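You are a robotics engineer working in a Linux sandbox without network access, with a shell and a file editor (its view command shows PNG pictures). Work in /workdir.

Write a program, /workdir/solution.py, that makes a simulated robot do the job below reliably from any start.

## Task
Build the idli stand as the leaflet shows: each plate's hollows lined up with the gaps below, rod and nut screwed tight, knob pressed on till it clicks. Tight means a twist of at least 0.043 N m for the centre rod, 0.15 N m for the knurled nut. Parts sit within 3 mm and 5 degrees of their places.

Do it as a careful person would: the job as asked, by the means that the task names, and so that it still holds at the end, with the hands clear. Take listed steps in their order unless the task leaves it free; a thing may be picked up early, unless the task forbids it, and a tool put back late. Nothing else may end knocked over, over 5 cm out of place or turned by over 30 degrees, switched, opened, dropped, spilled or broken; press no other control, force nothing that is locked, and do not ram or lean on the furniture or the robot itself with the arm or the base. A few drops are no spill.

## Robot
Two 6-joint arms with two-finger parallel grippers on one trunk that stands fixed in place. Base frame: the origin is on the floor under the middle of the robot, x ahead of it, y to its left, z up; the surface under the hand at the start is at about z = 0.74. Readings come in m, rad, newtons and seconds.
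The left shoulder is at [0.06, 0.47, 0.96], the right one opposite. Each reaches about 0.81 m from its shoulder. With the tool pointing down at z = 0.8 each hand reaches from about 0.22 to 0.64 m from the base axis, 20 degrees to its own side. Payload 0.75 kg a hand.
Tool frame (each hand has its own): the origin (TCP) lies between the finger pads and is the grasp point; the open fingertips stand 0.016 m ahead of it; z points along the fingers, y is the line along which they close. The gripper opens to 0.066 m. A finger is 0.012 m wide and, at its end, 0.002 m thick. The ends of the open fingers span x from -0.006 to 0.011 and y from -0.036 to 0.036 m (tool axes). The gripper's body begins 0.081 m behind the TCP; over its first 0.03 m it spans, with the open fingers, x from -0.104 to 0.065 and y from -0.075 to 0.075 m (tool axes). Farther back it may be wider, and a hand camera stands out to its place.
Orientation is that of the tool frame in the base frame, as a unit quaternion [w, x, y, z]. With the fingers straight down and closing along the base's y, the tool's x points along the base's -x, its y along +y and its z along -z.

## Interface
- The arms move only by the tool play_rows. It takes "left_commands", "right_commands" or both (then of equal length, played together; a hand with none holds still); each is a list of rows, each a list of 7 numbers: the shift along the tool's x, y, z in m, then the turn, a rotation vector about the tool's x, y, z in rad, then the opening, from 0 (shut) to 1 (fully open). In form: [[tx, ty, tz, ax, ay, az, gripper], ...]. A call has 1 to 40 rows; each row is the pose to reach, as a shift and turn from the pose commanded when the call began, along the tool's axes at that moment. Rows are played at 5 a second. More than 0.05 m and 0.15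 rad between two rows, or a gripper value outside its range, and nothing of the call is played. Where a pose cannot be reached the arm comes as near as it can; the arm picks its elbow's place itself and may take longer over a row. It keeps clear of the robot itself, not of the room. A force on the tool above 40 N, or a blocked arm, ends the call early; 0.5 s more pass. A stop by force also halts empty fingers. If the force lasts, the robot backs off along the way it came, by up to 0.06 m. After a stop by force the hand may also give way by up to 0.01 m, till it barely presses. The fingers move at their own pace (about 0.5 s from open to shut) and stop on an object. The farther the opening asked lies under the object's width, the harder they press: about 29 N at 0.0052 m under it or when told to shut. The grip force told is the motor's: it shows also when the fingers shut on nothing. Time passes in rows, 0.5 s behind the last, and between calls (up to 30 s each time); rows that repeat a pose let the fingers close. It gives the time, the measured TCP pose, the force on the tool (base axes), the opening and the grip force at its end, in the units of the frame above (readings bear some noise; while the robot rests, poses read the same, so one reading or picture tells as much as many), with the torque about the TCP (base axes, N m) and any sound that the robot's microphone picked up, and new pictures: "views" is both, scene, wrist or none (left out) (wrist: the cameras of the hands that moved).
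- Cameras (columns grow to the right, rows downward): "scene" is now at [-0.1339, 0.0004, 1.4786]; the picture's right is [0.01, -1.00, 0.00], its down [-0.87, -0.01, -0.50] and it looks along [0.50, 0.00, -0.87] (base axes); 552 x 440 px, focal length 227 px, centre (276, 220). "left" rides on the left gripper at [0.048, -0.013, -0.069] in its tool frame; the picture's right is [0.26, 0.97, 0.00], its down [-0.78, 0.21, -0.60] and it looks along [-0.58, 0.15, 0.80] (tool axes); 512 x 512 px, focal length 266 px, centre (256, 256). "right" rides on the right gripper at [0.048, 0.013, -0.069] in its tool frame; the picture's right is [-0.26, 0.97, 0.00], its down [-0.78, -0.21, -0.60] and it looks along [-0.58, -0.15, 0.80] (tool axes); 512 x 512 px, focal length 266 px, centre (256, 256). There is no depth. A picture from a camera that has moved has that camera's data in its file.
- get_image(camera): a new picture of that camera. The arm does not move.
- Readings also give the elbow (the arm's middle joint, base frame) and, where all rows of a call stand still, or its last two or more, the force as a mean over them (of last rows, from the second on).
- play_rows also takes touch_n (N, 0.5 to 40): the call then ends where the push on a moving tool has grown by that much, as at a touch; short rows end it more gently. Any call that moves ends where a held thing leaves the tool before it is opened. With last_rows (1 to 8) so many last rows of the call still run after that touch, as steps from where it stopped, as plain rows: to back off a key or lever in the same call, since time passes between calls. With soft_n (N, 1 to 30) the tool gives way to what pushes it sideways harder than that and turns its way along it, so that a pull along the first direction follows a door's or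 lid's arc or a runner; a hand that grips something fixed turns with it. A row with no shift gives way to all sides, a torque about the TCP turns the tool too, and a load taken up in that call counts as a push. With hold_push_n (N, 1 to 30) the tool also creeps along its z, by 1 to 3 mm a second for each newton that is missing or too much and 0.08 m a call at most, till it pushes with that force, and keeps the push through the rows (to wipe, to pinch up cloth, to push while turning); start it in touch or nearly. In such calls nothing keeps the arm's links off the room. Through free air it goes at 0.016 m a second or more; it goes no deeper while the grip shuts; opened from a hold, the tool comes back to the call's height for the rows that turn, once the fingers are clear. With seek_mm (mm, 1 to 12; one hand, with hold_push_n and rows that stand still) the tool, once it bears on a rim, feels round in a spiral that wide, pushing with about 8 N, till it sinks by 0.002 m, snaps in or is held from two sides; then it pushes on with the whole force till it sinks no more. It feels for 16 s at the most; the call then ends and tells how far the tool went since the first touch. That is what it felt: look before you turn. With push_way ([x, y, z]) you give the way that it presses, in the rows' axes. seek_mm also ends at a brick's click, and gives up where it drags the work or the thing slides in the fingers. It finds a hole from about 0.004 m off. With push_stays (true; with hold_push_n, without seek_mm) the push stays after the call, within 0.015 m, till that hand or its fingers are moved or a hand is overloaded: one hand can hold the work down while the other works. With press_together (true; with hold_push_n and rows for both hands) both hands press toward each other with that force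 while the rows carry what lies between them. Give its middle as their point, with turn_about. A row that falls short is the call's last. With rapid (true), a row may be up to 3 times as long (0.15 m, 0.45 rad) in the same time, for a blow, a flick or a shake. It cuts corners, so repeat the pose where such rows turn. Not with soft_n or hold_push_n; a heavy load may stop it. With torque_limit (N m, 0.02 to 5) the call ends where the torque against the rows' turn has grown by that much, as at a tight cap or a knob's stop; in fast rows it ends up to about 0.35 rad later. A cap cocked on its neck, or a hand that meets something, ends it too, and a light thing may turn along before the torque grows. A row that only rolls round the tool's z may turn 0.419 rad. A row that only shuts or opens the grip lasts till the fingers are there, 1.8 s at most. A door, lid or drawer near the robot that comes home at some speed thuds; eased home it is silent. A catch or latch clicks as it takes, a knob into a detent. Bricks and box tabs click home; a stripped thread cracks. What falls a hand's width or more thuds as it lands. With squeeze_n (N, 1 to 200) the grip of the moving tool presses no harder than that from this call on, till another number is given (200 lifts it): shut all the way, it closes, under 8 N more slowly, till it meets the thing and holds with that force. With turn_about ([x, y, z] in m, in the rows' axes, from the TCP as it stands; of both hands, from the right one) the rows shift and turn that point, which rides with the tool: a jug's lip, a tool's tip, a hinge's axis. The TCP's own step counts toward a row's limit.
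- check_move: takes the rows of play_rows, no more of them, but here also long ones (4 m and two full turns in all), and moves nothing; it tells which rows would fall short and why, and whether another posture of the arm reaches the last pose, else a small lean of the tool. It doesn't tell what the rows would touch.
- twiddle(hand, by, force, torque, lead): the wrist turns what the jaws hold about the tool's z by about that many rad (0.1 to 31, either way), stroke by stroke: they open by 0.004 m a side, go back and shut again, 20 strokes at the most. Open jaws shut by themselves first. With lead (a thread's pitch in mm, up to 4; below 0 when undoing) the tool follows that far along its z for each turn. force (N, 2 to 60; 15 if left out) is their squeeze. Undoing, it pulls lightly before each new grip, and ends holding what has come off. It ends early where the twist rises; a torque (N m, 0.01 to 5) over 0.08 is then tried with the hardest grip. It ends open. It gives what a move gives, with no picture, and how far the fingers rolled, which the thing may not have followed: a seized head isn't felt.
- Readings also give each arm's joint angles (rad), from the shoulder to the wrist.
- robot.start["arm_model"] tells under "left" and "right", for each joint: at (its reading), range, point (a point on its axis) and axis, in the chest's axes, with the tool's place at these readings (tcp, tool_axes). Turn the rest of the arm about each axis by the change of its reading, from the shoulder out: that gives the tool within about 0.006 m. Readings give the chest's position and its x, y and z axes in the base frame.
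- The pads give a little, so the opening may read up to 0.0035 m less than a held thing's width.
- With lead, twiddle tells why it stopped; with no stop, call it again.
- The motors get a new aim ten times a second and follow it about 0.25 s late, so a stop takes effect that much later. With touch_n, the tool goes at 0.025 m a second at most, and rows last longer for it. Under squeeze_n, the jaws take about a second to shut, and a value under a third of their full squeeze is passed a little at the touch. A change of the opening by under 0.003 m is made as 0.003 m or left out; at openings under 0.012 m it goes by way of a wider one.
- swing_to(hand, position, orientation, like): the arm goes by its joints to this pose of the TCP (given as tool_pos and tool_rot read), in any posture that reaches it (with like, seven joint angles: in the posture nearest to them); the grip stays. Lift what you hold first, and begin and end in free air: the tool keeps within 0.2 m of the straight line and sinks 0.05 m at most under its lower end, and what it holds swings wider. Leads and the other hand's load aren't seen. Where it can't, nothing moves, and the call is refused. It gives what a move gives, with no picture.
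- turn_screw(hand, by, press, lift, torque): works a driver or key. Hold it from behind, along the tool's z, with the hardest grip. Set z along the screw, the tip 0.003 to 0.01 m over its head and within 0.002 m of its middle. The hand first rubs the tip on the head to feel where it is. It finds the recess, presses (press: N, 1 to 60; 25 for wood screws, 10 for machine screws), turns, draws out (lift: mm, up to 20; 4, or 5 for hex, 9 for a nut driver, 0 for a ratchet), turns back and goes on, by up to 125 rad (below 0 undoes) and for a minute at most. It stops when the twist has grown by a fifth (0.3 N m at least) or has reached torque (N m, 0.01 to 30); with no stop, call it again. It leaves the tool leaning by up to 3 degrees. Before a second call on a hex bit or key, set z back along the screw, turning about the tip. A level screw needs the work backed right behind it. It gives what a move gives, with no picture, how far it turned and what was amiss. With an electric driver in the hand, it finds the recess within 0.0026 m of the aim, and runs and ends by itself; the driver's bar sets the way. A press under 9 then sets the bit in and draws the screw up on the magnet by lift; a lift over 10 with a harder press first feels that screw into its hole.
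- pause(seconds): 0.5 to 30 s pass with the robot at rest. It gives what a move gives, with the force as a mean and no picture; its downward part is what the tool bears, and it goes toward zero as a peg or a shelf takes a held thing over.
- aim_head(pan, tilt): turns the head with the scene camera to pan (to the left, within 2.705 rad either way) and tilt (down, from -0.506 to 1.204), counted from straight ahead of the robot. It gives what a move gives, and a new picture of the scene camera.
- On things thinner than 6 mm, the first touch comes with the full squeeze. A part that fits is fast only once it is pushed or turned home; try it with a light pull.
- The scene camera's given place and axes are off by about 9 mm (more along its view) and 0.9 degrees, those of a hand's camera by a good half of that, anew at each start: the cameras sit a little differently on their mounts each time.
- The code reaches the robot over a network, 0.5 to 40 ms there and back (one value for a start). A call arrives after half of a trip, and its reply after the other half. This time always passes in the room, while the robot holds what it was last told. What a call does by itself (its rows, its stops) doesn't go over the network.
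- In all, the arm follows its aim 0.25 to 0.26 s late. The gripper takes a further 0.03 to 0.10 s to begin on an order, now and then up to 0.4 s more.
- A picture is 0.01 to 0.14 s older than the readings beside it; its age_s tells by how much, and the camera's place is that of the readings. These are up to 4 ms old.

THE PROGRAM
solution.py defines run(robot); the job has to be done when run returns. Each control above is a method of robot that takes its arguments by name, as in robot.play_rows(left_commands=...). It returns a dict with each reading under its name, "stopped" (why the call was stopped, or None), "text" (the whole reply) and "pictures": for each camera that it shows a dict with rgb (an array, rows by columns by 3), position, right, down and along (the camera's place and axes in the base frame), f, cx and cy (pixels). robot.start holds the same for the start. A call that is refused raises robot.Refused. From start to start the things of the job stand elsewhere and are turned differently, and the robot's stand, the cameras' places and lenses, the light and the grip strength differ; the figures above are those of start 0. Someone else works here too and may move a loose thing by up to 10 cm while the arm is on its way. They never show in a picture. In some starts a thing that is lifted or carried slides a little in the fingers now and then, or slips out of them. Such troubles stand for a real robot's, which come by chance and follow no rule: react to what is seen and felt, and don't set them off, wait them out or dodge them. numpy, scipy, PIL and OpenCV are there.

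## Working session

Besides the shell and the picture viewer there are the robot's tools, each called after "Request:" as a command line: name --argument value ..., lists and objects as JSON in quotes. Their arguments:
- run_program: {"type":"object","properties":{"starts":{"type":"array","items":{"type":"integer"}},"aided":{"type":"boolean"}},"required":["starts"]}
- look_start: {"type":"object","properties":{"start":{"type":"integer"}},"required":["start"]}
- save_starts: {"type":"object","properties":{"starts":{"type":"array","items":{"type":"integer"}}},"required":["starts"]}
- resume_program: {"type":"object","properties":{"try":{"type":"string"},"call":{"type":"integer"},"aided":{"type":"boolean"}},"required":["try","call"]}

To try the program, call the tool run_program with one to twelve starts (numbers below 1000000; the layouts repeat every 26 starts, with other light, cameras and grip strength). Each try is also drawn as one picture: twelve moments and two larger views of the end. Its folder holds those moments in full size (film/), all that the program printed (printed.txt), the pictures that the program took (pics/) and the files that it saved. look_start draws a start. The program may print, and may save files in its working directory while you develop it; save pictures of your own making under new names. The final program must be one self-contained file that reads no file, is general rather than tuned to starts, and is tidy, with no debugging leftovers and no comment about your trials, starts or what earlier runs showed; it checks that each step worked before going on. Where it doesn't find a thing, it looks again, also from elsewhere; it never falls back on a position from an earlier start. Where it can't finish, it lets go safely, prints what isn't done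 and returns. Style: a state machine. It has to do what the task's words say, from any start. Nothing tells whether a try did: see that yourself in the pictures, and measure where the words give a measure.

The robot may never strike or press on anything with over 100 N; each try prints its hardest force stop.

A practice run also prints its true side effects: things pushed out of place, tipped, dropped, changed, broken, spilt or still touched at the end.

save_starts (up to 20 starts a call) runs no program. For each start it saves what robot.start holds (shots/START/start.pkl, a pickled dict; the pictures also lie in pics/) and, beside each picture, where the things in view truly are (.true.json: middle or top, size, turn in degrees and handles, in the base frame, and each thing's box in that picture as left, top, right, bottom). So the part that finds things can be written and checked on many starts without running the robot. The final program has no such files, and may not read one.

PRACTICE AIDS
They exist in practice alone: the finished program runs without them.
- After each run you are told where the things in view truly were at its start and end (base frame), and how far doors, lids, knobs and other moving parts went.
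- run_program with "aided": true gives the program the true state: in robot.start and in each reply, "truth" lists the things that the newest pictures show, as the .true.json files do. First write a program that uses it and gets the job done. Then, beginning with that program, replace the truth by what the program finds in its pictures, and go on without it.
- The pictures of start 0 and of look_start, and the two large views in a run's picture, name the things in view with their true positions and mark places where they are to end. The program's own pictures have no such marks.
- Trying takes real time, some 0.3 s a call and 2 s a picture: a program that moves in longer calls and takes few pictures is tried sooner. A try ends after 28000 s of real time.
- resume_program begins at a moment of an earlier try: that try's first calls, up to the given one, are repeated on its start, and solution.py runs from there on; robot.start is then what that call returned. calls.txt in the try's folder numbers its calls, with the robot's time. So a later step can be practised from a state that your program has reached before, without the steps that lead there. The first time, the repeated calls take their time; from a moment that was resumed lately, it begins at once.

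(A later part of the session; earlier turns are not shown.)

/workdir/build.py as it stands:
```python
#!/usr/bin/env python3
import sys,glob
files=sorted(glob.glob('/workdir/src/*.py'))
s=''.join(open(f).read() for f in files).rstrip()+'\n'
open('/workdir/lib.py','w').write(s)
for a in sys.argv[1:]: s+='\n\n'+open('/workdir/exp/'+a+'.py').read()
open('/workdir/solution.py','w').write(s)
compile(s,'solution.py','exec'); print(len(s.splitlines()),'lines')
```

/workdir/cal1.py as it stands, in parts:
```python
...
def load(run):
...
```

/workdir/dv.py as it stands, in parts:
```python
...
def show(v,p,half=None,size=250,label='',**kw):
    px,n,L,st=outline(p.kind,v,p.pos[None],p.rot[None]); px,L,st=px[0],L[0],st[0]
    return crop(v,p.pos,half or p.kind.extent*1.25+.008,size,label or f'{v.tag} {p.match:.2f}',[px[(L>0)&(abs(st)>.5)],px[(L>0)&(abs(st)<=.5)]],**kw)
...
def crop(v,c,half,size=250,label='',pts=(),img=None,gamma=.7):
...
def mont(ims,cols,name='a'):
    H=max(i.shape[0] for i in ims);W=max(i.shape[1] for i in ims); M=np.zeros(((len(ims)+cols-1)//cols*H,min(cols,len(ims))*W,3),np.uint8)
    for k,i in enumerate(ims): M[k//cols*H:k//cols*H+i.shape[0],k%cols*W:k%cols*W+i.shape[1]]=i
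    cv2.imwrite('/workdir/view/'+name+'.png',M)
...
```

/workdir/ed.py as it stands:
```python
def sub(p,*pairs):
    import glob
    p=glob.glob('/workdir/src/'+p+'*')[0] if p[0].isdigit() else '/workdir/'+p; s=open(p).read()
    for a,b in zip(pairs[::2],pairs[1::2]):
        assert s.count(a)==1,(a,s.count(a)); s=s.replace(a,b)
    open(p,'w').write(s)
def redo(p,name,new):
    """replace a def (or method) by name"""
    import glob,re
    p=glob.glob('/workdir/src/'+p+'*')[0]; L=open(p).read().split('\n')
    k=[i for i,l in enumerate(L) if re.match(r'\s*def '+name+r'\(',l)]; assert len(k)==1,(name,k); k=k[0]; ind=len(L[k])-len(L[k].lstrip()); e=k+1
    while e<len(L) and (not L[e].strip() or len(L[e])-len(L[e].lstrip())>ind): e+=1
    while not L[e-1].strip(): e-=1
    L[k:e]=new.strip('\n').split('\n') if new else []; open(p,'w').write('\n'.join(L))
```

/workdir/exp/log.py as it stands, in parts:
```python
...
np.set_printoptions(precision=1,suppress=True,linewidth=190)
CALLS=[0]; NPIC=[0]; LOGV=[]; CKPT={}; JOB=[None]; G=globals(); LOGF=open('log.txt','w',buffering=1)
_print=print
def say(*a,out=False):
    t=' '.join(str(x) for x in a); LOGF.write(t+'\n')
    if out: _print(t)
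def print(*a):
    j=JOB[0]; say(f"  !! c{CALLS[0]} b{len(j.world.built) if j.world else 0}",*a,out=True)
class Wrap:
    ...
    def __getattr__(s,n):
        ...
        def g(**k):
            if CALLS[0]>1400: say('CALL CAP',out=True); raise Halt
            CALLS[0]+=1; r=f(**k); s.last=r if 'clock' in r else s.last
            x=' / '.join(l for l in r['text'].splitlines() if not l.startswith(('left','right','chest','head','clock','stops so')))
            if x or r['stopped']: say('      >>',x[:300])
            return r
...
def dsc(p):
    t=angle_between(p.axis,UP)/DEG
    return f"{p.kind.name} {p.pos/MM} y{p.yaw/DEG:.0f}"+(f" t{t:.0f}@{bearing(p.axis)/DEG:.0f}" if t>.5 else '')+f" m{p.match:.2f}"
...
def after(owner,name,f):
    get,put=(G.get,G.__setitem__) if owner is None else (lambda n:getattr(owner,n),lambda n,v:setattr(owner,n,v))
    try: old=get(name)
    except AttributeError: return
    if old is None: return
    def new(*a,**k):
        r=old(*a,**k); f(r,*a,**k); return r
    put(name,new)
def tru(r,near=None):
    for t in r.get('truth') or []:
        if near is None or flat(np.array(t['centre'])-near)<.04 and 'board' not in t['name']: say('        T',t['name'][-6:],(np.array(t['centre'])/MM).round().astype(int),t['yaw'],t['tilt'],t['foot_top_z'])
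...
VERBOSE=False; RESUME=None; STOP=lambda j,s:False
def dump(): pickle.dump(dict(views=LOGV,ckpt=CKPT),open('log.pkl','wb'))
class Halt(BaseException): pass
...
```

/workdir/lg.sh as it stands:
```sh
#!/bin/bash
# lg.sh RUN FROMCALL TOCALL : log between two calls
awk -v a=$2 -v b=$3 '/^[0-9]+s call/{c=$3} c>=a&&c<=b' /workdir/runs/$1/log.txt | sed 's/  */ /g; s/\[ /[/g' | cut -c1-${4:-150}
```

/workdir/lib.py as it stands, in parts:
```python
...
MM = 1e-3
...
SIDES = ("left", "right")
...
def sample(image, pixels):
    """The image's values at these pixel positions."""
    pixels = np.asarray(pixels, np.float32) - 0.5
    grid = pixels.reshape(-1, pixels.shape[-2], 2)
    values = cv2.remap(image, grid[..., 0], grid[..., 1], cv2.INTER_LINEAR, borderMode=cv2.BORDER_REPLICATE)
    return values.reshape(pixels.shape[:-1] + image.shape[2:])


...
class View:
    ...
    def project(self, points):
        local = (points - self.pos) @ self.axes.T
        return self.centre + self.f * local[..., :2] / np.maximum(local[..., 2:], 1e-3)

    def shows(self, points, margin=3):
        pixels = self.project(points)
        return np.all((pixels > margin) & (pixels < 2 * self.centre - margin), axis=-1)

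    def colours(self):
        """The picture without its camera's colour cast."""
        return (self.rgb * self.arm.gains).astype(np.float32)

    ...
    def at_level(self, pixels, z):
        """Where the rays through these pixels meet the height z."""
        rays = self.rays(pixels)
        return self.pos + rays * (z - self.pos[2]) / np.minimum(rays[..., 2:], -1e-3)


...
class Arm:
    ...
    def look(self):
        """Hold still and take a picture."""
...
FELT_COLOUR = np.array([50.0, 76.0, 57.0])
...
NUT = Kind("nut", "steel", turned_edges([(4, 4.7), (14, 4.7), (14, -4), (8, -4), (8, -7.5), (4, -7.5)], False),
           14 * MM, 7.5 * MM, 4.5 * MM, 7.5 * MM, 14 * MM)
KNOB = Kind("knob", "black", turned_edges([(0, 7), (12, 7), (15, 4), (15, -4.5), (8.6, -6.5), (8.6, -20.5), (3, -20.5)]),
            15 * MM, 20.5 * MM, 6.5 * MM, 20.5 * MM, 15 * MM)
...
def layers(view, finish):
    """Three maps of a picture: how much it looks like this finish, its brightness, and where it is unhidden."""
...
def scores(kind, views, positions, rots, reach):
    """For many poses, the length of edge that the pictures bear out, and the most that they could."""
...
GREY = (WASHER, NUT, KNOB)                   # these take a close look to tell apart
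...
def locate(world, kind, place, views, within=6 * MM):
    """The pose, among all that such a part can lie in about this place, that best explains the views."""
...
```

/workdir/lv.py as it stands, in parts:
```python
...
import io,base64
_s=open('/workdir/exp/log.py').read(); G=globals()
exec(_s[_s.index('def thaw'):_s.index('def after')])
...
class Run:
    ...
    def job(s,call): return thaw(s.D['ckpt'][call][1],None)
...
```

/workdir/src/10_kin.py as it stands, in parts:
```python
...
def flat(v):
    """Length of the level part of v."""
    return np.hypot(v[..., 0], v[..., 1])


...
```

View /workdir/view/a.png

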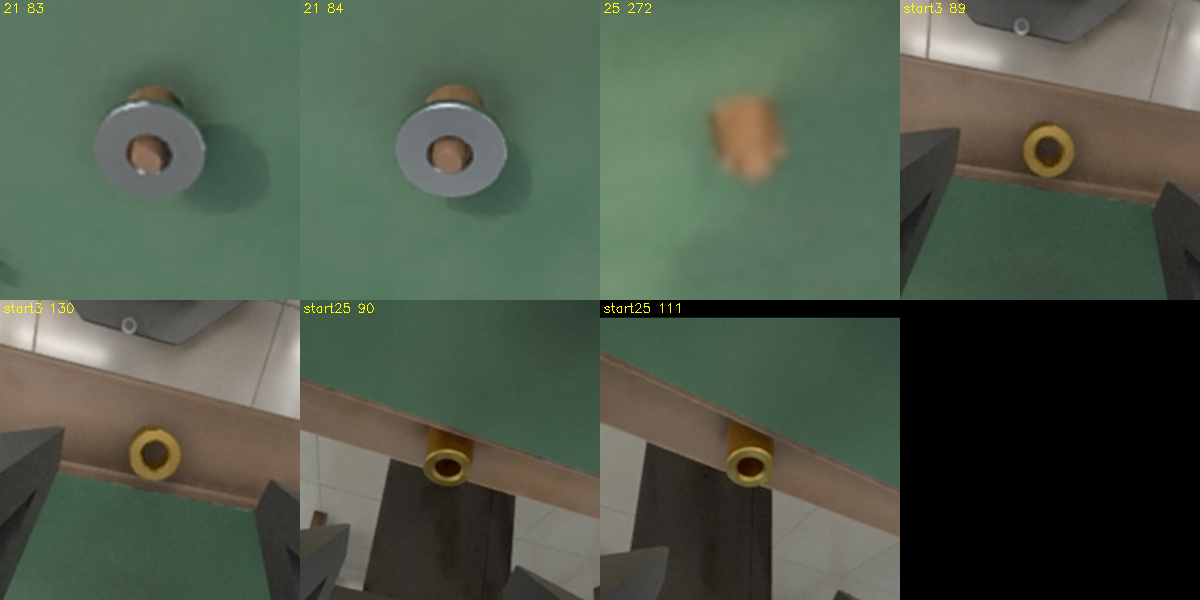

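```bash
cd /workdir && cat mkres.py && python3 - <<'E'
from ed import *
sub('exp/log.py',"s.last=r if 'clock' in r else s.last\n","s.last=r if 'clock' in r else s.last\n            if 'clock' in r: FORCES.append((CALLS[0],n,[h for h in SIDES if h+'_commands' in k],r['stopped'],{h:np.r_[np.delete(r[h+'_joint angles'],2),r[h+'_wrist_force'],r[h+'_ft_torque'],r[h+'_tool_pos']] for h in SIDES}))\n",
"CALLS=[0];","FORCES=[]; CALLS=[0];","dict(views=LOGV,ckpt=CKPT)","dict(views=LOGV,ckpt=CKPT,forces=FORCES)")
E
echo "STOP=lambda j,s: s in ('inspect','survey','set_down')" > exp/e1.py; ./mkres.py 046_start21 649 && ./build.py log res e1
```

```text
#!/usr/bin/env python3
# usage: mkres.py RUN CALL [state] -> exp/res.py
import sys,glob,pickle,base64
R=glob.glob('/workdir/runs/'+sys.argv[1]+'*/log.pkl')[0]; C=pickle.load(open(R,'rb'))['ckpt']; c=int(sys.argv[2]); n,b=C[c]
open('/workdir/exp/res.py','w').write('RESUME=%r\n'%((c,sys.argv[3] if len(sys.argv)>3 else n,base64.b64encode(b).decode()),)); print(R,c,n)
/workdir/runs/046_start21/log.pkl 649 choose
2189 lines
```

Request:
resume_program --try "046_start21" --call 649 --aided true

```text
start 21: the program ran to its end; ended at 1250 s after 36 calls; force stops 0; side effects: none; picture: runs/047_start21/film.png
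truly, at the start (base frame, m): three-legged stand foot middle [0.522, 0.1, 0.766], turned -90.0 degrees; idli plate middle [0.581, 0.45, 0.764], turned -80.0 degrees; spacer sleeve middle [0.419, 0.03, 0.759], turned 44.0 degrees; idli plate middle [0.409, 0.445, 0.764], turned -15.0 degrees; idli plate middle [0.57, 0.275, 0.764], turned -50.0 degrees; spacer sleeve middle [0.568, 0.001, 0.759], turned -97.0 degrees; idli plate middle [0.606, -0.309, 0.764], turned 25.0 degrees; spacer sleeve middle [0.361, 0.02, 0.759], turned -151.0 degrees; idli plate middle [0.395, -0.262, 0.764], turned -94.0 degrees; spacer sleeve middle [0.448, -0.145, 0.759], turned 36.0 degrees; wide washer middle [0.495, -0.035, 0.763], turned -90.0 degrees; centre rod middle [0.395, 0.225, 0.845], turned -90.0 degrees; knurled nut middle [0.383, 0.089, 0.758], turned 17.0 degrees; black lifting knob middle [0.407, 0.175, 0.765], turned -69.0 degrees; green work board middle [0.495, 0.1, 0.755], turned -90.0 degrees
truly, at the end (base frame, m): idli plate middle [0.373, 0.16, 0.819], turned 28.0 degrees; idli plate middle [0.374, 0.16, 0.847], turned -32.0 degrees; idli plate middle [0.374, 0.16, 0.791], turned -32.0 degrees; idli plate middle [0.374, 0.16, 0.875], turned 27.0 degrees; idli plate middle [0.373, 0.16, 0.903], turned -152.0 degrees; spacer sleeve middle [0.374, 0.16, 0.923], turned -51.0 degrees; wide washer middle [0.373, 0.16, 0.931], turned -78.0 degrees; centre rod middle [0.373, 0.16, 0.865], turned -100.0 degrees; knurled nut middle [0.495, 0.36, 0.758], turned 56.0 degrees; black lifting knob middle [0.476, 0.32, 0.765], turned -20.0 degrees; green work board middle [0.495, 0.1, 0.755], turned -90.0 degrees
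END built 13 calls 685 pics 4 clock 1250 cpu 7 mem 137
```

```bash
cd /workdir && cat > fo.py <<'E'
import pickle,sys,numpy as np
np.set_printoptions(precision=2,suppress=True,linewidth=170)
D=pickle.load(open('runs/'+sys.argv[1]+'/log.pkl','rb'))
for c,n,h,st,r in D['forces']:
    if int(sys.argv[2])<=c<=int(sys.argv[3]) and h: x=r[h[0]]; print(c,h[0][0],x[:6],'F',x[6:9].round(1),'pos',(x[12:]*1e3).round(1),st or '')
E
python3 fo.py 047_start21 655 672; ls runs/046_start21/film; ./lg.sh 047_start21 649 700 150 | tail -14
```

```text
655 l [ 0.86  0.88  0.98  0.    0.81 -0.06] F [ 0.9 -1.8  3.3] pos [483.5 -19.7 841.3] 
656 l [ 0.94  0.98  0.87 -0.31  0.81  0.57] F [-10.1  14.    2.7] pos [487.8 -39.2 820.9] 
657 l [ 0.94  0.98  0.87 -0.31  0.81  0.57] F [-10.2  13.1   3.2] pos [487.9 -39.3 820.9] 
658 l [ 0.94  1.04  0.85 -0.34  0.79  0.63] F [-9.3 13.7  3. ] pos [490.3 -40.4 798.2] 
659 l [ 0.94  1.06  0.87 -0.36  0.75  0.65] F [-0.1  0.4  3.6] pos [489.7 -39.1 780.8] 
660 l [ 0.94  1.07  0.87 -0.36  0.74  0.65] F [ 3.1 -4.3  1.9] pos [489.4 -39.9 775.6] 
661 l [ 0.94  1.07  0.86 -0.36  0.75  0.65] F [ 2.6 -4.3 -5.5] pos [489.3 -39.4 776.7] 
662 l [ 0.94  1.07  0.86 -0.35  0.75  0.65] F [ 1.9 -3.3 -4.5] pos [489.  -39.7 777. ] 
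663 l [ 0.94  1.07  0.86 -0.35  0.75  0.65] F [  8.7 -12.8  -0.1] pos [489.  -39.9 777.4] 
664 l [ 0.94  0.99  0.86 -0.33  0.83  0.61] F [ 3.  -4.7 -6.4] pos [487.1 -37.9 818.2] 
666 l [ 0.95  0.04  1.83 -0.45  0.89  0.91] F [-0.3 -1.   4. ] pos [367.4 153.9 997.4] 
667 l [ 0.95  0.04  1.83 -0.45  0.89  0.91] F [ 0.1 -1.3  3.9] pos [367.4 154.  997.2] 
668 l [ 0.95  0.04  1.84 -0.45  0.89  0.91] F [-0.2 -0.4  3.2] pos [368.4 155.4 992.3] 
669 l [ 0.95  0.05  1.85 -0.45  0.88  0.93] F [ 0.1 -1.   4.2] pos [368.1 156.4 986.9] 
670 l [ 0.95  0.06  1.86 -0.46  0.86  0.94] F [ 0.4 -1.1  4.9] pos [367.3 155.3 982.1] 
671 l [ 0.95  0.06  1.87 -0.46  0.84  0.94] F [ 1.2 -1.   4.1] pos [367.4 155.2 977.4] 
672 l [ 0.95  0.07  1.88 -0.47  0.84  0.95] F [-0.4 -0.6  3.8] pos [367.3 155.  974.9] 
00_0s.png
01_43s.png
02_83s.png
03_149s.png
04_218s.png
05_304s.png
06_377s.png
07_520s.png
08_731s.png
09_917s.png
10_1076s.png
11_1251s.png
 settle [0. 0. 0.8] 0.1deg
 grip 0 z776.0 F[7.7 -11.5 -0.8] Tz0.04 gap20.3 fg33.4
1224s call 664 THREAD built 12
 pic 3 l
 hold [3.5 -0.1 11.9] by [-0.8 -0.1 -0.4] [0. -0.4 -0. ] m0.31 ERR [-3.1 2. ] tt4 z[0.982, 0.986]
 lower z976.1 True [-0.2 0.1 -0.3] 991:-0/3 985:-0/4 980:0/4 976:-0/4
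 lower z963.1 True [0.1 0.1 -0.2] 973:1/3 970:-0/4 967:0/4 965:1/4 963:-0/4
 lower z946.1 True [-0.3 0.1 -1.1] 957:-0/4 950:-1/3 947:1/3 945:-0/5
 lower z957.1 True [-0.3 0.1 -12.1]
 lower z946.1 True [-0.3 0.1 -1.1]
 lower z938.1 False [0.6 -0.4 5. ] 943:1/6 943:4/8
 grip 36 z943.5 F[0.9 -1.2 -1.4] Tz0.02 gap36.4 fg0.1
1250s call 685 INSPECT built 13
END built 13 calls 685 pics 4 clock 1250 cpu 7 mem 137
```

```bash
cd /workdir && ./lg.sh 046_start3 850 866 170 | grep -v "found"; echo ...; ./lg.sh 046_start3 945 1110 170 | grep -v "found [wnk]\|pic" | head -60; echo; ./lg.sh 046_start1 120 156 170 | tail -16
```

```text
1681s call 855 INSPECT built 11
 pic 156 r
 stand plate [429.3 147.9 909.4] y44 m0.32 ERR [0.3 -0.1] dy-0 tt0 z[0.891, 0.915] mis12.8
1684s call 858 CHOOSE built 11
 plan right plate [400.9 -546.6 767.2] y1 t10@-108 m0.42 pitch 0.91 cost 2.8 
1684s call 858 ALIGN built 11
 pic 157 l
 stand plate [429.7 147.9 909.5] y44 m0.24 ERR [0.7 -0.1] dy-0 tt0 z[0.891, 0.915] mis12.8
1699s call 862 CHOOSE built 11
 plan right plate [400.9 -546.6 767.2] y1 t10@-108 m0.42 pitch 0.91 cost 2.8 
1699s call 862 ALIGN built 11
 pic 158 l
 !! c864 b11 ALIGN: the stand is not where it was
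1706s call 864 RECOVER built 11
1709s call 866 SURVEY built 11
 pic 159 l
 pic 160 l
 pic 161 l
 pic 162 l
 pic 163 l
 pic 164 l
 pic 165 l
 pic 166 l
 pic 167 r
 pic 168 r
 pic 169 r
 pic 170 r
 pic 171 r
 pic 172 r
 pic 173 r
 pic 174 r
...
1900s call 946 CHOOSE built 11
 plan right plate [400.9 -546.6 767.2] y1 t10@-108 m0.42 pitch 0.91 cost 2.8 
1900s call 946 ALIGN built 11
 stand plate [429.7 148. 909.6] y44 m0.34 ERR [0.7 0. ] dy-0 tt0 z[0.891, 0.915] mis12.8
1915s call 950 CHOOSE built 11
 plan right plate [400.9 -546.6 767.2] y1 t10@-108 m0.42 pitch 0.91 cost 2.8 
1915s call 950 ALIGN built 11
 stand plate [430.1 148.5 909.4] y44 m0.12 ERR [1.1 0.5] dy-0 tt0 z[0.891, 0.915] mis12.8
 settle [-0.6 0.7 1.1] 0.6deg
 settle [-0. -0.1 0.8] 0.1deg
 grip 0 z922.5 F[-1.7 1.6 1.7] Tz0.13 gap21.0 fg27.4
 lower z920.5 False [0.2 0.2 2. ] 923:-1/2 923:2/1 923:4/6
 grip 37 z922.4 F[5. -8.9 0.5] Tz0.17 gap37.0 fg0.1
1938s call 965 INSPECT built 11
 stand plate [430. 147.6 909.6] y50 m0.27 ERR [1. -0.4] dy-0 tt0 z[0.891, 0.915] mis6.8
1945s call 968 CHOOSE built 11
 plan right plate [400.9 -546.6 767.2] y1 t10@-108 m0.42 pitch 0.91 cost 2.8 
1945s call 968 ALIGN built 11
 stand plate [430.5 148.4 909.4] y49 m0.17 ERR [1.5 0.4] dy-1 tt0 z[0.891, 0.915] mis6.8
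 settle [-0.4 0.4 1. ] 0.6deg
 settle [-0. -0.4 -0.2] 0.1deg
 grip 0 z923.1 F[1. -2.3 4.5] Tz0.09 gap21.1 fg26.9
 lower z921.1 False [-0.2 -0.3 1.2] 923:1/-1 923:2/2 922:3/10
 grip 37 z922.3 F[0.3 -1.3 0.1] Tz0.16 gap37.1 fg0.1
1966s call 982 INSPECT built 11
 stand plate [429.4 148. 909.6] y48 m0.26 ERR [0.4 -0. ] dy0 tt0 z[0.891, 0.915] mis8.1
1972s call 985 CHOOSE built 11
 plan right plate [400.9 -546.6 767.2] y1 t10@-108 m0.42 pitch 0.91 cost 2.8 
1972s call 985 ALIGN built 11
 stand plate [429.5 148.5 909.4] y48 m0.19 ERR [0.5 0.5] dy-0 tt0 z[0.891, 0.915] mis8.1
 settle [0.6 0.6 0.6] 0.3deg
 settle [-0.6 0. -0.1] 0.3deg
 grip 0 z922.7 F[-0.7 -0.2 4.4] Tz0.10 gap20.9 fg26.8
 lower z920.7 False [0.5 -0.2 1.9] 923:0/-1 923:2/-2 923:4/8
 grip 37 z922.6 F[0.3 -0.3 -0.8] Tz0.11 gap37.0 fg0.0
1992s call 998 INSPECT built 11
 stand plate [430.1 148.1 909.6] y52 m0.24 ERR [1.1 0.1] dy-0 tt0 z[0.891, 0.915] mis4.2
1999s call 1001 CHOOSE built 11
 plan right plate [400.9 -546.6 767.2] y1 t10@-108 m0.42 pitch 0.91 cost 2.8 
1999s call 1001 ALIGN built 11
 stand plate [430.2 148.7 909.6] y52 m0.15 ERR [1.2 0.7] dy-0 tt0 z[0.891, 0.915] mis4.2
 settle [0.2 0.6 1.7] 0.4deg
 settle [-0. -0.2 0.6] 0.2deg
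 grip 0 z922.9 F[-2.9 4.8 2.3] Tz-0.05 gap21.1 fg27.5
 lower z920.9 False [-0.1 -0. 1.6] 925:1/0 923:1/1 922:2/5 922:4/6
 grip 37 z922.3 F[2.9 -5. -0.1] Tz0.12 gap37.2 fg0.1
2023s call 1019 INSPECT built 11
 stand plate [430. 147.8 909.7] y47 m0.26 ERR [1. -0.2] dy-0 tt0 z[0.891, 0.915] mis8.9
2030s call 1022 CHOOSE built 11
 plan right plate [400.9 -546.6 767.2] y1 t10@-108 m0.42 pitch 0.91 cost 2.8 
2030s call 1022 ALIGN built 11
 stand plate [430.4 148.7 909.4] y47 m0.11 ERR [1.4 0.7] dy-0 tt0 z[0.891, 0.915] mis8.9
 settle [0.6 1.1 -0.1] 0.4deg
 settle [-0.4 0.4 -0.1] 0.2deg
 grip 0 z922.7 F[-0.6 2.6 2.2] Tz-0.18 gap20.6 fg27.0
 lower z920.7 False [-0. -0. 1.8] 924:2/1 923:2/5 923:2/3 923:4/8
 grip 36 z923.7 F[-4.1 6.9 -1.7] Tz-0.13 gap36.5 fg0.1
2055s call 1040 INSPECT built 11
 stand plate [429.2 147.3 909.5] y57 m0.25 ERR [0.2 -0.7] dy0 tt0 z[0.891, 0.915] mis-1.5
2061s call 1043 CHOOSE built 11

243s call 121 SCREW built 2
 pic 31 l
 stand foot [435. 88.3 773.9] y80 m0.46 ERR [-1.6 0.6] dy0 tt0 z[0.752, 0.78] mis0.0
 settle [-0.1 0.2 -0.4] 0.3deg
 grip 0 z950.9 F[-1.2 1.9 -1.1] Tz-0.04 gap4.8 fg32.9
 roll 5.40 -> 2.59 [441.6 92.4 949. ] F[-5. 8.9 3.2] Tz0.02 gap4.6 fg33.0
 grip 18 z949.4 F[-0.1 0. -1.1] Tz0.02 gap17.6 fg0.0
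 settle [-0.6 0.5 -0.5] 0.3deg
 grip 0 z947.6 F[-1.2 2.1 1. ] Tz-0.01 gap4.9 fg32.9
 roll 5.40 -> 2.59 [447.1 96.7 945.5] F[8.9 -4.4 10.6] Tz0.03 gap4.6 fg33.0
 grip 18 z945.4 F[2.3 -2.5 0.4] Tz0.03 gap17.8 fg0.0
 settle [-1.2 -0.3 -2.2] 0.5deg
 grip 0 z948.6 F[-2.2 2.8 0. ] Tz0.02 gap2.4 fg33.0
 !! c154 b2 SCREW: the rod is not in the fingers
298s call 154 RECOVER built 2
 grip 18 z950.5 F[-3.4 2.9 -0.9] Tz0.00 gap18.4 fg0.1
```

```bash
cd /workdir && ./lg.sh 046_start25 0 45 170 | grep -v "pic [0-9] \|pic 1[0-5] " | head -30; ./lg.sh 046_start25 1023 1071 170 | tail -12;  ./lg.sh 046_start13 0 45 170 | grep  "pic 1[6-9]\|pic 2\|found [wnk]"
```

```text
0s call 0 CALIBRATE built 0
 calibrated [446.9 -54.9 -5.8] 0.16
92s call 39 SURVEY built 0
 pic 16 r
 pic 17 r
 pic 18 r
 pic 19 r
 pic 20 r
 pic 21 r
 pic 22 l
 pic 23 l
 pic 24 l
 pic 25 l
 pic 26 r
 pic 27 r
 found plate [358.9 -400.4 770. ] y0 m0.00
 found plate [523.9 118.6 770. ] y0 m0.00
 found plate [574.5 -479.7 770. ] y0 m0.00
 found plate [527.3 358.6 770. ] y0 m0.00
 found plate [337.1 321.7 770. ] y0 m0.00
 found foot [470.8 -69.1 774. ] y64 m0.00
 found sleeve [316.8 -78.2 759.4] y0 m0.00
 found sleeve [555.1 -17.6 759.4] y0 m0.00
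 found sleeve [269.6 66.1 747.4] y0 m0.00
 found sleeve [552.5 -127.5 759.4] y0 m0.00
 found sleeve [319.4 23.8 759.4] y0 m0.00
 found rod [347.6 69.6 902. ] y0 m0.00
 found washer [446.3 -190.2 763.3] y0 m0.60
 found nut [360.7 -17.7 759.5] y-0 m0.72
 pic 166 l
 pic 167 l
 pic 168 l
 pic 169 l
 pic 170 l
 pic 171 r
 pic 172 r
 pic 173 r
 pic 174 r
2075s call 1071 CHOOSE built 14
 !! c1071 b14 CHOOSE: no knob is to be seen
2075s call 1071 RECOVER built 14
 pic 2 l
 pic 16 r
 pic 17 r
 pic 18 r
 pic 19 r
 pic 20 l
 pic 21 l
 pic 22 r
 pic 23 r
 pic 24 l
 pic 25 l
 pic 26 r
 pic 27 r
 found washer [503.4 -35.2 763.4] y-0 m0.52
 found knob [347.1 79.2 772.7] y-0 m0.36
```

```bash
cd /workdir && export OMP_NUM_THREADS=1 && ./lg.sh 046_start1 95 120 190 | tail -14; ./lg.sh 046_start1 154 215 150 | grep -v "pic\|found" | head -20; cat > t5.py <<'E'
from lv import *
R=Run('046_start1'); ims=[]
for n in range(28,34):
    v=R[n]; print(n,v.e['state'],[(t['name'][-4:],t['centre'],t['tilt'],t['foot_top_z']) for t in v.e['truth'] if 'rod' in t['name'] or 'foot' in t['name']])
    if n<32: ims.append(crop(v,[.435,.088,.80],.1,400,str(n)))
for run,c,ns in (('046_start25',[.607,-.249,.772],range(16,28)),('046_start13',[.348,-.056,.76],range(16,28))):
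    R=Run(run); k=0
    for n in ns:
        v=R[n]; loc=(np.array(c)-v.pos)
        px=v.project(np.array(c)); print(run,n,px,np.linalg.norm(loc).round(2), v.at_level(np.array([256,256-.45*v.f]),.76))
        if np.linalg.norm(loc)<.18 and v.shows(np.array(c)) and k<2: ims.append(crop(v,c,.04,400,run+' '+str(n))); k+=1
mont(ims,4)
E
python3 t5.py
```

```text
216s call 98 PLANT_ROD built 1
 pic 29 l
 hold [4.5 0. 13.6] by [-0. 0. 0.] [-0.2 -0.5 0. ] m0.57 ERR [-2.6 1.1] tt0 z[0.825, 1.01]
 stand foot [434. 89.8 774. ] y80 m0.48 ERR [-2.4 1.1] dy1 tt0 z[0.752, 0.78] mis0.0
 lower z952.3 True [0.7 -0.5 -0.1] 981:1/3 974:-1/2 966:-2/1 962:1/2 955:-0/2 952:-0/2
 lower z936.3 False [1.1 -0.5 7.1] 950:1/3 947:-0/3 943:-1/2 943:3/10
 pic 30 l
 lower z942.4 False [1.4 -1. 0.7] 949:-3/-2 946:2/1 943:1/8 943:3/8
 grip 23 z943.3 F[6.7 -6.8 0.9] Tz0.03 gap22.9 fg0.1
298s call 154 RECOVER built 2
 grip 18 z950.5 F[-3.4 2.9 -0.9] Tz0.00 gap18.4 fg0.1
302s call 157 SURVEY built 2
383s call 194 CHOOSE built 2
 plan left rod [342.5 173.3 902. ] y0 m0.67 pitch 0.26 cost 0.0 
383s call 194 SCREW built 2
 stand foot [429.9 94.6 773.9] y70 m0.51 ERR [-1.5 1.3] dy0 tt0 z[0.752, 0.78] mis0.0
 settle [0. -0.4 0.8] 0.2deg
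 grip 0 z946.1 F[-8.4 8. -0.7] Tz0.01 gap7.0 fg32.9
 roll 5.40 -> 2.59 [430. 95. 944.7] F[-7.1 7.8 4.5] Tz0.01 gap7.0 fg33.3
 grip 18 z944.7 F[5.1 -5.8 1.3] Tz0.01 gap18.0 fg0.1
 settle [-0.1 -0.4 -0.9] 0.3deg
 grip 0 z946.5 F[1.4 -1.5 3.3] Tz0.04 gap6.8 fg33.3
 roll 5.40 -> 2.59 [430.4 94.6 945.4] F[2.2 -2.3 12.4] Tz0.03 gap7.0 fg32.6
 grip 18 z946.9 F[-3.4 3.3 -1.3] Tz0.00 gap18.0 fg0.1
 settle [-0.6 0. 0.3] 0.2deg
 grip 0 z944.2 F[0.5 -0.3 1.5] Tz-0.01 gap7.0 fg33.2
 roll 5.40 -> 2.59 [430.3 94.6 942.9] F[-5.5 6.1 5.8] Tz0.01 gap7.0 fg33.1
 grip 18 z944.4 F[-0.8 1.1 -1.2] Tz-0.02 gap18.0 fg0.1
 settle [-0.1 -0.3 -0.3] 0.4deg
28 pick [('foot', [0.439, 0.102, 0.766], 0, [0.752, 0.78]), (' rod', [0.345, 0.174, 0.845], 0, [0.752, 0.938])]
29 plant_rod [('foot', [0.439, 0.102, 0.766], 0, [0.752, 0.78]), (' rod', [0.461, 0.123, 0.917], 0, [0.825, 1.01])]
30 plant_rod [('foot', [0.436, 0.102, 0.781], 1, [0.766, 0.795]), (' rod', [0.435, 0.089, 0.887], 1, [0.794, 0.979])]
31 screw [('foot', [0.439, 0.101, 0.766], 0, [0.752, 0.78]), (' rod', [0.437, 0.088, 0.872], 0, [0.78, 0.965])]
32 survey [('foot', [0.436, 0.106, 0.766], 0, [0.752, 0.78]), (' rod', [0.432, 0.094, 0.87], 0, [0.778, 0.963])]
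33 survey [('foot', [0.436, 0.106, 0.766], 0, [0.752, 0.78]), (' rod', [0.432, 0.094, 0.87], 0, [0.778, 0.963])]
046_start25 16 [254.95 137.69] 0.14 [ 0.61 -0.25  0.76]
046_start25 17 [262.59 153.29] 0.14 [ 0.61 -0.25  0.76]
046_start25 18 [ 96.95 334.77] 0.23 [ 0.45 -0.19  0.76]
046_start25 19 [127.04 280.28] 0.26 [ 0.45 -0.19  0.76]
046_start25 20 [100.24 455.39] 0.38 [ 0.36 -0.01  0.76]
046_start25 21 [-434.34  245.05] 0.36 [ 0.36 -0.02  0.76]
046_start25 22 [-584.15  471.39] 0.71 [0.35 0.4  0.76]
046_start25 23 [-264.29  316.26] 0.74 [0.35 0.4  0.76]
046_start25 24 [-519.57  492.92] 0.72 [0.33 0.41 0.76]
046_start25 25 [-229.05  329.88] 0.76 [0.32 0.41 0.76]
046_start25 26 [662.44 367.83] 0.37 [ 0.37 -0.49  0.76]
046_start25 27 [441.38 279.4 ] 0.43 [ 0.37 -0.49  0.76]
046_start13 16 [253.19 136.82] 0.15 [ 0.35 -0.06  0.76]
046_start13 17 [253.57 137.18] 0.15 [ 0.35 -0.06  0.76]
046_start13 18 [  859.75 -1244.5 ] 0.17 [ 0.5  -0.04  0.76]
046_start13 19 [586.59  69.65] 0.22 [ 0.5  -0.04  0.76]
046_start13 20 [ 91.98 281.5 ] 0.2 [0.35 0.08 0.76]
046_start13 21 [127.62 217.8 ] 0.25 [0.35 0.08 0.76]
046_start13 22 [1897.99 -861.98] 0.35 [ 0.52 -0.34  0.76]
046_start13 23 [ 6547.24 -3218.86] 0.33 [ 0.51 -0.34  0.76]
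046_start13 24 [-50191.43 -33375.32] 0.49 [0.58 0.36 0.76]
046_start13 25 [-108352.29  -56803.4 ] 0.46 [0.58 0.36 0.76]
046_start13 26 [1763.87 -509.7 ] 0.36 [ 0.47 -0.37  0.76]
046_start13 27 [2091.62 -542.13] 0.35 [ 0.46 -0.37  0.76]
```

View /workdir/view/a.png

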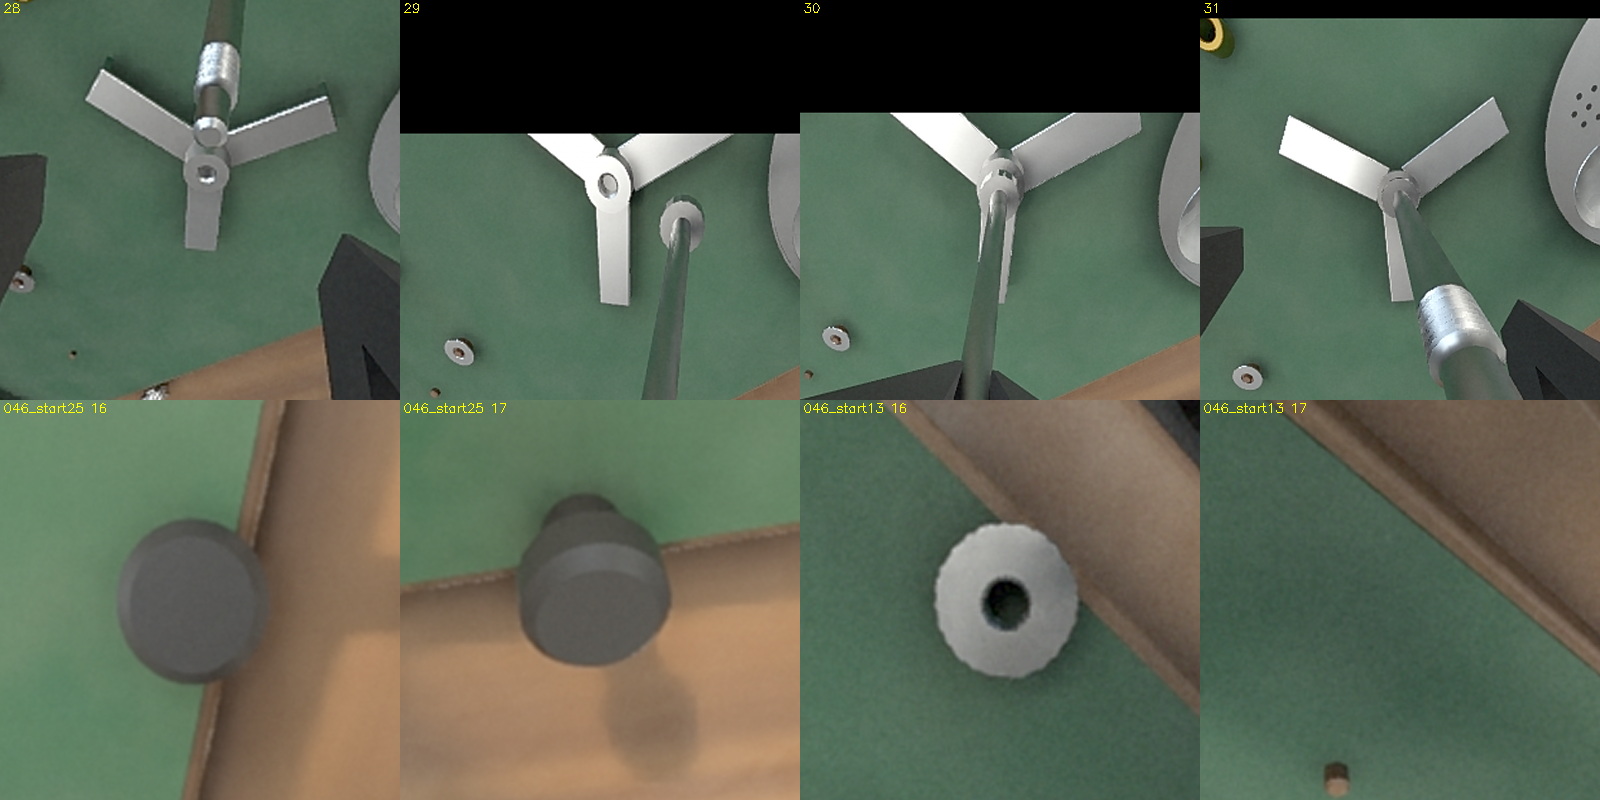

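```bash
cd /workdir && export OMP_NUM_THREADS=1 && cat > t6.py <<'E'
from lv import *
R=Run('046_start25'); V=[R[16],R[17]]; W=V[0].job.world; ims=[]
print([dsc(p) for p in W.loose if p.kind is NUT], V[0].arm.gains)
for k in GREY:
    p=locate(W,k,np.array([.608,-.249,.76]),V); print(dsc(p),p.score)
    if k is KNOB: ims+=[show(v,p,size=300) for v in V]+[crop(v,p.pos,.027,300,img=layers(v,'black')[...,0]*255) for v in V]
v=V[1]; c=v.colours()/FELT_COLOUR[1]
for pt in ([.607,-.249,.779],[.64,-.249,.74],[.58,-.249,.752]): print(sample(c,v.project(np.array([pt]))))
mont(ims,4)
E
python3 t6.py; cat > exp/e1.py <<'E'
STOP=lambda j,s: s in ('inspect','survey','tighten_rod')
N=[0]
def _g(r,a,o,**k):
    a.look(); tru(a.reply,a.pos); N[0]+=1
    if N[0]>3: raise Halt
after(Arm,'grip',_g)
after(Arm,'settle',lambda r,a,*x,**k:(a.look(),tru(a.reply,a.pos),say(a.pos/MM,a.q)))
E
./mkres.py 046_start1 121 && ./build.py log res e1
```

```text
['nut [361.15 -16.43 759.5 ] y0 m0.00', 'nut [ 446.14 -190.93  759.5 ] y0 m0.00', 'nut [ 607.8  -249.87  759.5 ] y0 m0.00', 'nut [351.6  405.63 747.5 ] y0 m0.00', 'nut [323.61 407.79 747.5 ] y0 m0.00', 'nut [ 366.42 -486.47  759.5 ] y0 m0.00'] [0.96 0.99 1.  ]
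washer [ 601.48 -243.65  755.94] y13 t51@-48 m-0.26 -20.621012529144622
nut [ 607.24 -243.58  766.74] y-162 t83@-87 m-0.25 -21.78287773799879
knob [ 605.96 -250.19  772.16] y-0 m0.14 38.397571272277645
[[0.68 0.66 0.61]]
[[0.68 0.65 0.59]]
[[0.77 1.1  0.75]]Traceback (most recent call last):
  File "/workdir/./mkres.py", line 4, in <module>
    R=glob.glob('/workdir/runs/'+sys.argv[1]+'*/log.pkl')[0]; C=pickle.load(open(R,'rb'))['ckpt']; c=int(sys.argv[2]); n,b=C[c]
                                                                                                                           ~^^^
KeyError: 121
```

Request:
resume_program --try "046_start1" --call 121 --aided true

```text
start 1: the program ran to its end; ended at 251 s after 3 calls; force stops 0; side effects: none; picture: runs/048_start1/film.png
truly, at the start (base frame, m): three-legged stand foot middle [0.514, 0.028, 0.766], turned 179.0 degrees; idli plate middle [0.529, 0.4, 0.764], turned -80.0 degrees; spacer sleeve middle [0.316, 0.208, 0.759], turned -3.0 degrees; idli plate middle [0.357, 0.394, 0.764], turned -15.0 degrees; spacer sleeve middle [0.301, 0.123, 0.759], turned -98.0 degrees; idli plate middle [0.52, 0.225, 0.764], turned -50.0 degrees; spacer sleeve middle [0.4, -0.172, 0.759], turned 3.0 degrees; idli plate middle [0.568, -0.307, 0.764], turned -109.0 degrees; spacer sleeve middle [0.322, 0.074, 0.759], turned 135.0 degrees; idli plate middle [0.326, -0.38, 0.761], turned -146.0 degrees; spacer sleeve middle [0.338, 0.013, 0.759], turned -91.0 degrees; wide washer middle [0.447, -0.086, 0.763], turned -90.0 degrees; centre rod middle [0.345, 0.174, 0.845], turned -90.0 degrees; knurled nut middle [0.625, -0.114, 0.752], turned -57.0 degrees; black lifting knob middle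 [0.374, -0.08, 0.765], turned -37.0 degrees; green work board middle [0.446, 0.049, 0.755], turned -90.0 degrees
truly, at the end (base frame, m): three-legged stand foot middle [0.439, 0.101, 0.766], turned 170.0 degrees; idli plate middle [0.529, 0.4, 0.764], turned -80.0 degrees; spacer sleeve middle [0.316, 0.208, 0.759], turned -3.0 degrees; idli plate middle [0.357, 0.394, 0.764], turned -15.0 degrees; spacer sleeve middle [0.301, 0.123, 0.759], turned -98.0 degrees; idli plate middle [0.52, 0.225, 0.764], turned -50.0 degrees; idli plate middle [0.568, -0.307, 0.764], turned -109.0 degrees; spacer sleeve middle [0.322, 0.074, 0.759], turned 135.0 degrees; idli plate middle [0.326, -0.38, 0.761], turned -146.0 degrees; spacer sleeve middle [0.338, 0.013, 0.759], turned -91.0 degrees; centre rod middle [0.437, 0.088, 0.872], turned -92.0 degrees; knurled nut middle [0.625, -0.114, 0.752], turned -57.0 degrees; black lifting knob middle [0.374, -0.08, 0.765], turned -37.0 degrees; green work board middle [0.446, 0.049, 0.755], turned -90.0 degrees; idli stand leaflet middle [0.787, 0.246, 0.873], turned -79.0 degrees
  !! c651 b12 PICK: the right arm fell short
END built 12 calls 652 pics 0 clock 251 cpu 2 mem 96
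```

View /workdir/view/a.png

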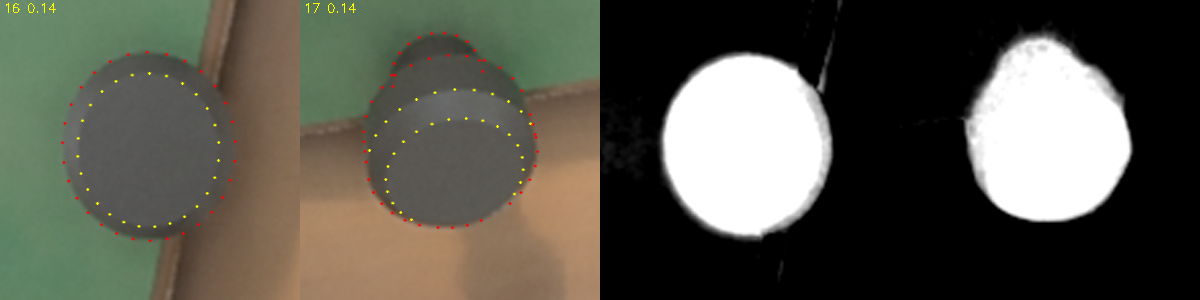

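```bash
cd /workdir && export OMP_NUM_THREADS=1 && sed -i "s/sys.argv\[1\]+'\*\/log.pkl'/sys.argv[1]+'\/log.pkl'/" mkres.py && cat > t7.py <<'E'
from lv import *
import collections
res=collections.defaultdict(list)
def m(p,V):
    out=[]
    for r in (.6,1.0,1.4):
        g,P=scores(p.kind,V,p.pos[None],p.rot[None],r*MM); out.append(g[0]/max(P[0],40))
    return out
for run in sys.argv[1:]:
    R=Run(run); S=[e['n'] for e in R.E if e['state']=='survey' and e['call']<80]
    for a in S[::2]:
        V=[R[a],R[a+1]]; W=V[0].job.world
        aim=V[0].at_level(np.array([256,256-.45*V[0].f]),.76)
        g=min([p for p in W.loose if p.kind is NUT],key=lambda p:flat(p.pos-aim))
        T=[[t['name'].split()[-1] for t in v.e['truth'] if flat(np.array(t['centre'])-g.pos)<.02 and 'board' not in t['name']] for v in V]
        if T[0]!=T[1]: continue
        for k in GREY:
            p=locate(W,k,g.pos,V); res[k.name,'TRUE' if k.name in T[0] else 'other' if T[0] else 'none'].append(m(p,V))
pickle.dump(dict(res),open('/tmp/m%s.pkl'%sys.argv[1],'wb'))
E
A=$(ls runs | grep "^04[56]" | awk 'NR%2==0'); B=$(ls runs | grep "^04[56]" | awk 'NR%2==1'); rm -f /tmp/m04*.pkl; (python3 t7.py $A & python3 t7.py $B; wait); python3 - <<'E'
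import pickle,glob,collections,numpy as np
np.set_printoptions(precision=2,suppress=True,linewidth=170)
res=collections.defaultdict(list)
for f in glob.glob('/tmp/m04*.pkl'):
    for k,v in pickle.load(open(f,'rb')).items(): res[k]+=v
for k in sorted(res):
    a=np.sort(np.array(res[k]),axis=0); print(k,len(a),*( (a[:4] if k[1]=='TRUE' else a[-4:]).T))
E
```

```text
('knob', 'TRUE') 20 [0.14 0.28 0.3  0.3 ] [0.36 0.45 0.47 0.5 ] [0.5  0.53 0.55 0.57]
('knob', 'none') 6 [-0.28 -0.28 -0.25 -0.21] [-0.26 -0.24 -0.24 -0.18] [-0.25 -0.25 -0.22 -0.15]
('knob', 'other') 46 [0.22 0.26 0.39 0.48] [0.25 0.26 0.39 0.48] [0.32 0.35 0.39 0.48]
('nut', 'TRUE') 26 [0.  0.  0.  0.3] [0.   0.   0.   0.43] [0.   0.   0.   0.54]
('nut', 'none') 6 [-0.22 -0.21 -0.2  -0.06] [-0.16 -0.16 -0.14  0.03] [-0.11 -0.1  -0.08  0.08]
('nut', 'other') 40 [0.09 0.09 0.11 0.11] [0.24 0.24 0.26 0.26] [0.38 0.38 0.39 0.39]
('washer', 'TRUE') 20 [0.34 0.49 0.52 0.59] [0.47 0.61 0.68 0.76] [0.5  0.64 0.71 0.77]
('washer', 'none') 6 [-0.34 -0.31 -0.27 -0.24] [-0.3  -0.27 -0.21 -0.18] [-0.27 -0.25 -0.15 -0.13]
('washer', 'other') 46 [0.18 0.32 0.36 0.6 ] [0.32 0.34 0.36 0.6 ] [0.4  0.44 0.5  0.6 ]
```

```bash
cd /workdir && ./mkres.py 046_start1 121 && ./build.py log res e1
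```

```text
/workdir/runs/046_start1/log.pkl 121 screw
2195 lines
```

Request:
resume_program --try "046_start1" --call 121 --aided true

```text
start 1: the program ran to its end; ended at 296 s after 35 calls; force stops 0; side effects: none; picture: runs/049_start1/film.png
truly, at the start (base frame, m): three-legged stand foot middle [0.514, 0.028, 0.766], turned 179.0 degrees; idli plate middle [0.529, 0.4, 0.764], turned -80.0 degrees; spacer sleeve middle [0.316, 0.208, 0.759], turned -3.0 degrees; idli plate middle [0.357, 0.394, 0.764], turned -15.0 degrees; spacer sleeve middle [0.301, 0.123, 0.759], turned -98.0 degrees; idli plate middle [0.52, 0.225, 0.764], turned -50.0 degrees; spacer sleeve middle [0.4, -0.172, 0.759], turned 3.0 degrees; idli plate middle [0.568, -0.307, 0.764], turned -109.0 degrees; spacer sleeve middle [0.322, 0.074, 0.759], turned 135.0 degrees; idli plate middle [0.326, -0.38, 0.761], turned -146.0 degrees; spacer sleeve middle [0.338, 0.013, 0.759], turned -91.0 degrees; wide washer middle [0.447, -0.086, 0.763], turned -90.0 degrees; centre rod middle [0.345, 0.174, 0.845], turned -90.0 degrees; knurled nut middle [0.625, -0.114, 0.752], turned -57.0 degrees; black lifting knob middle [0.374, -0.08, 0.765], turned -37.0 degrees; green work board middle [0.446, 0.049, 0.755], turned -90.0 degrees
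truly, at the end (base frame, m): three-legged stand foot middle [0.438, 0.101, 0.766], turned 170.0 degrees; idli plate middle [0.529, 0.4, 0.764], turned -80.0 degrees; idli plate middle [0.357, 0.394, 0.764], turned -15.0 degrees; idli plate middle [0.52, 0.225, 0.764], turned -50.0 degrees; idli plate middle [0.568, -0.307, 0.764], turned -109.0 degrees; idli plate middle [0.326, -0.381, 0.761], turned -145.0 degrees; spacer sleeve middle [0.338, 0.013, 0.759], turned -91.0 degrees; wide washer middle [0.447, -0.086, 0.763], turned -90.0 degrees; centre rod middle [0.436, 0.089, 0.87], turned 14.0 degrees; black lifting knob middle [0.374, -0.08, 0.765], turned -37.0 degrees; green work board middle [0.446, 0.049, 0.755], turned -90.0 degrees; idli stand leaflet middle [0.787, 0.246, 0.873], turned -79.0 degrees
END built 2 calls 156 pics 7 clock 296 cpu 1 mem 129
```

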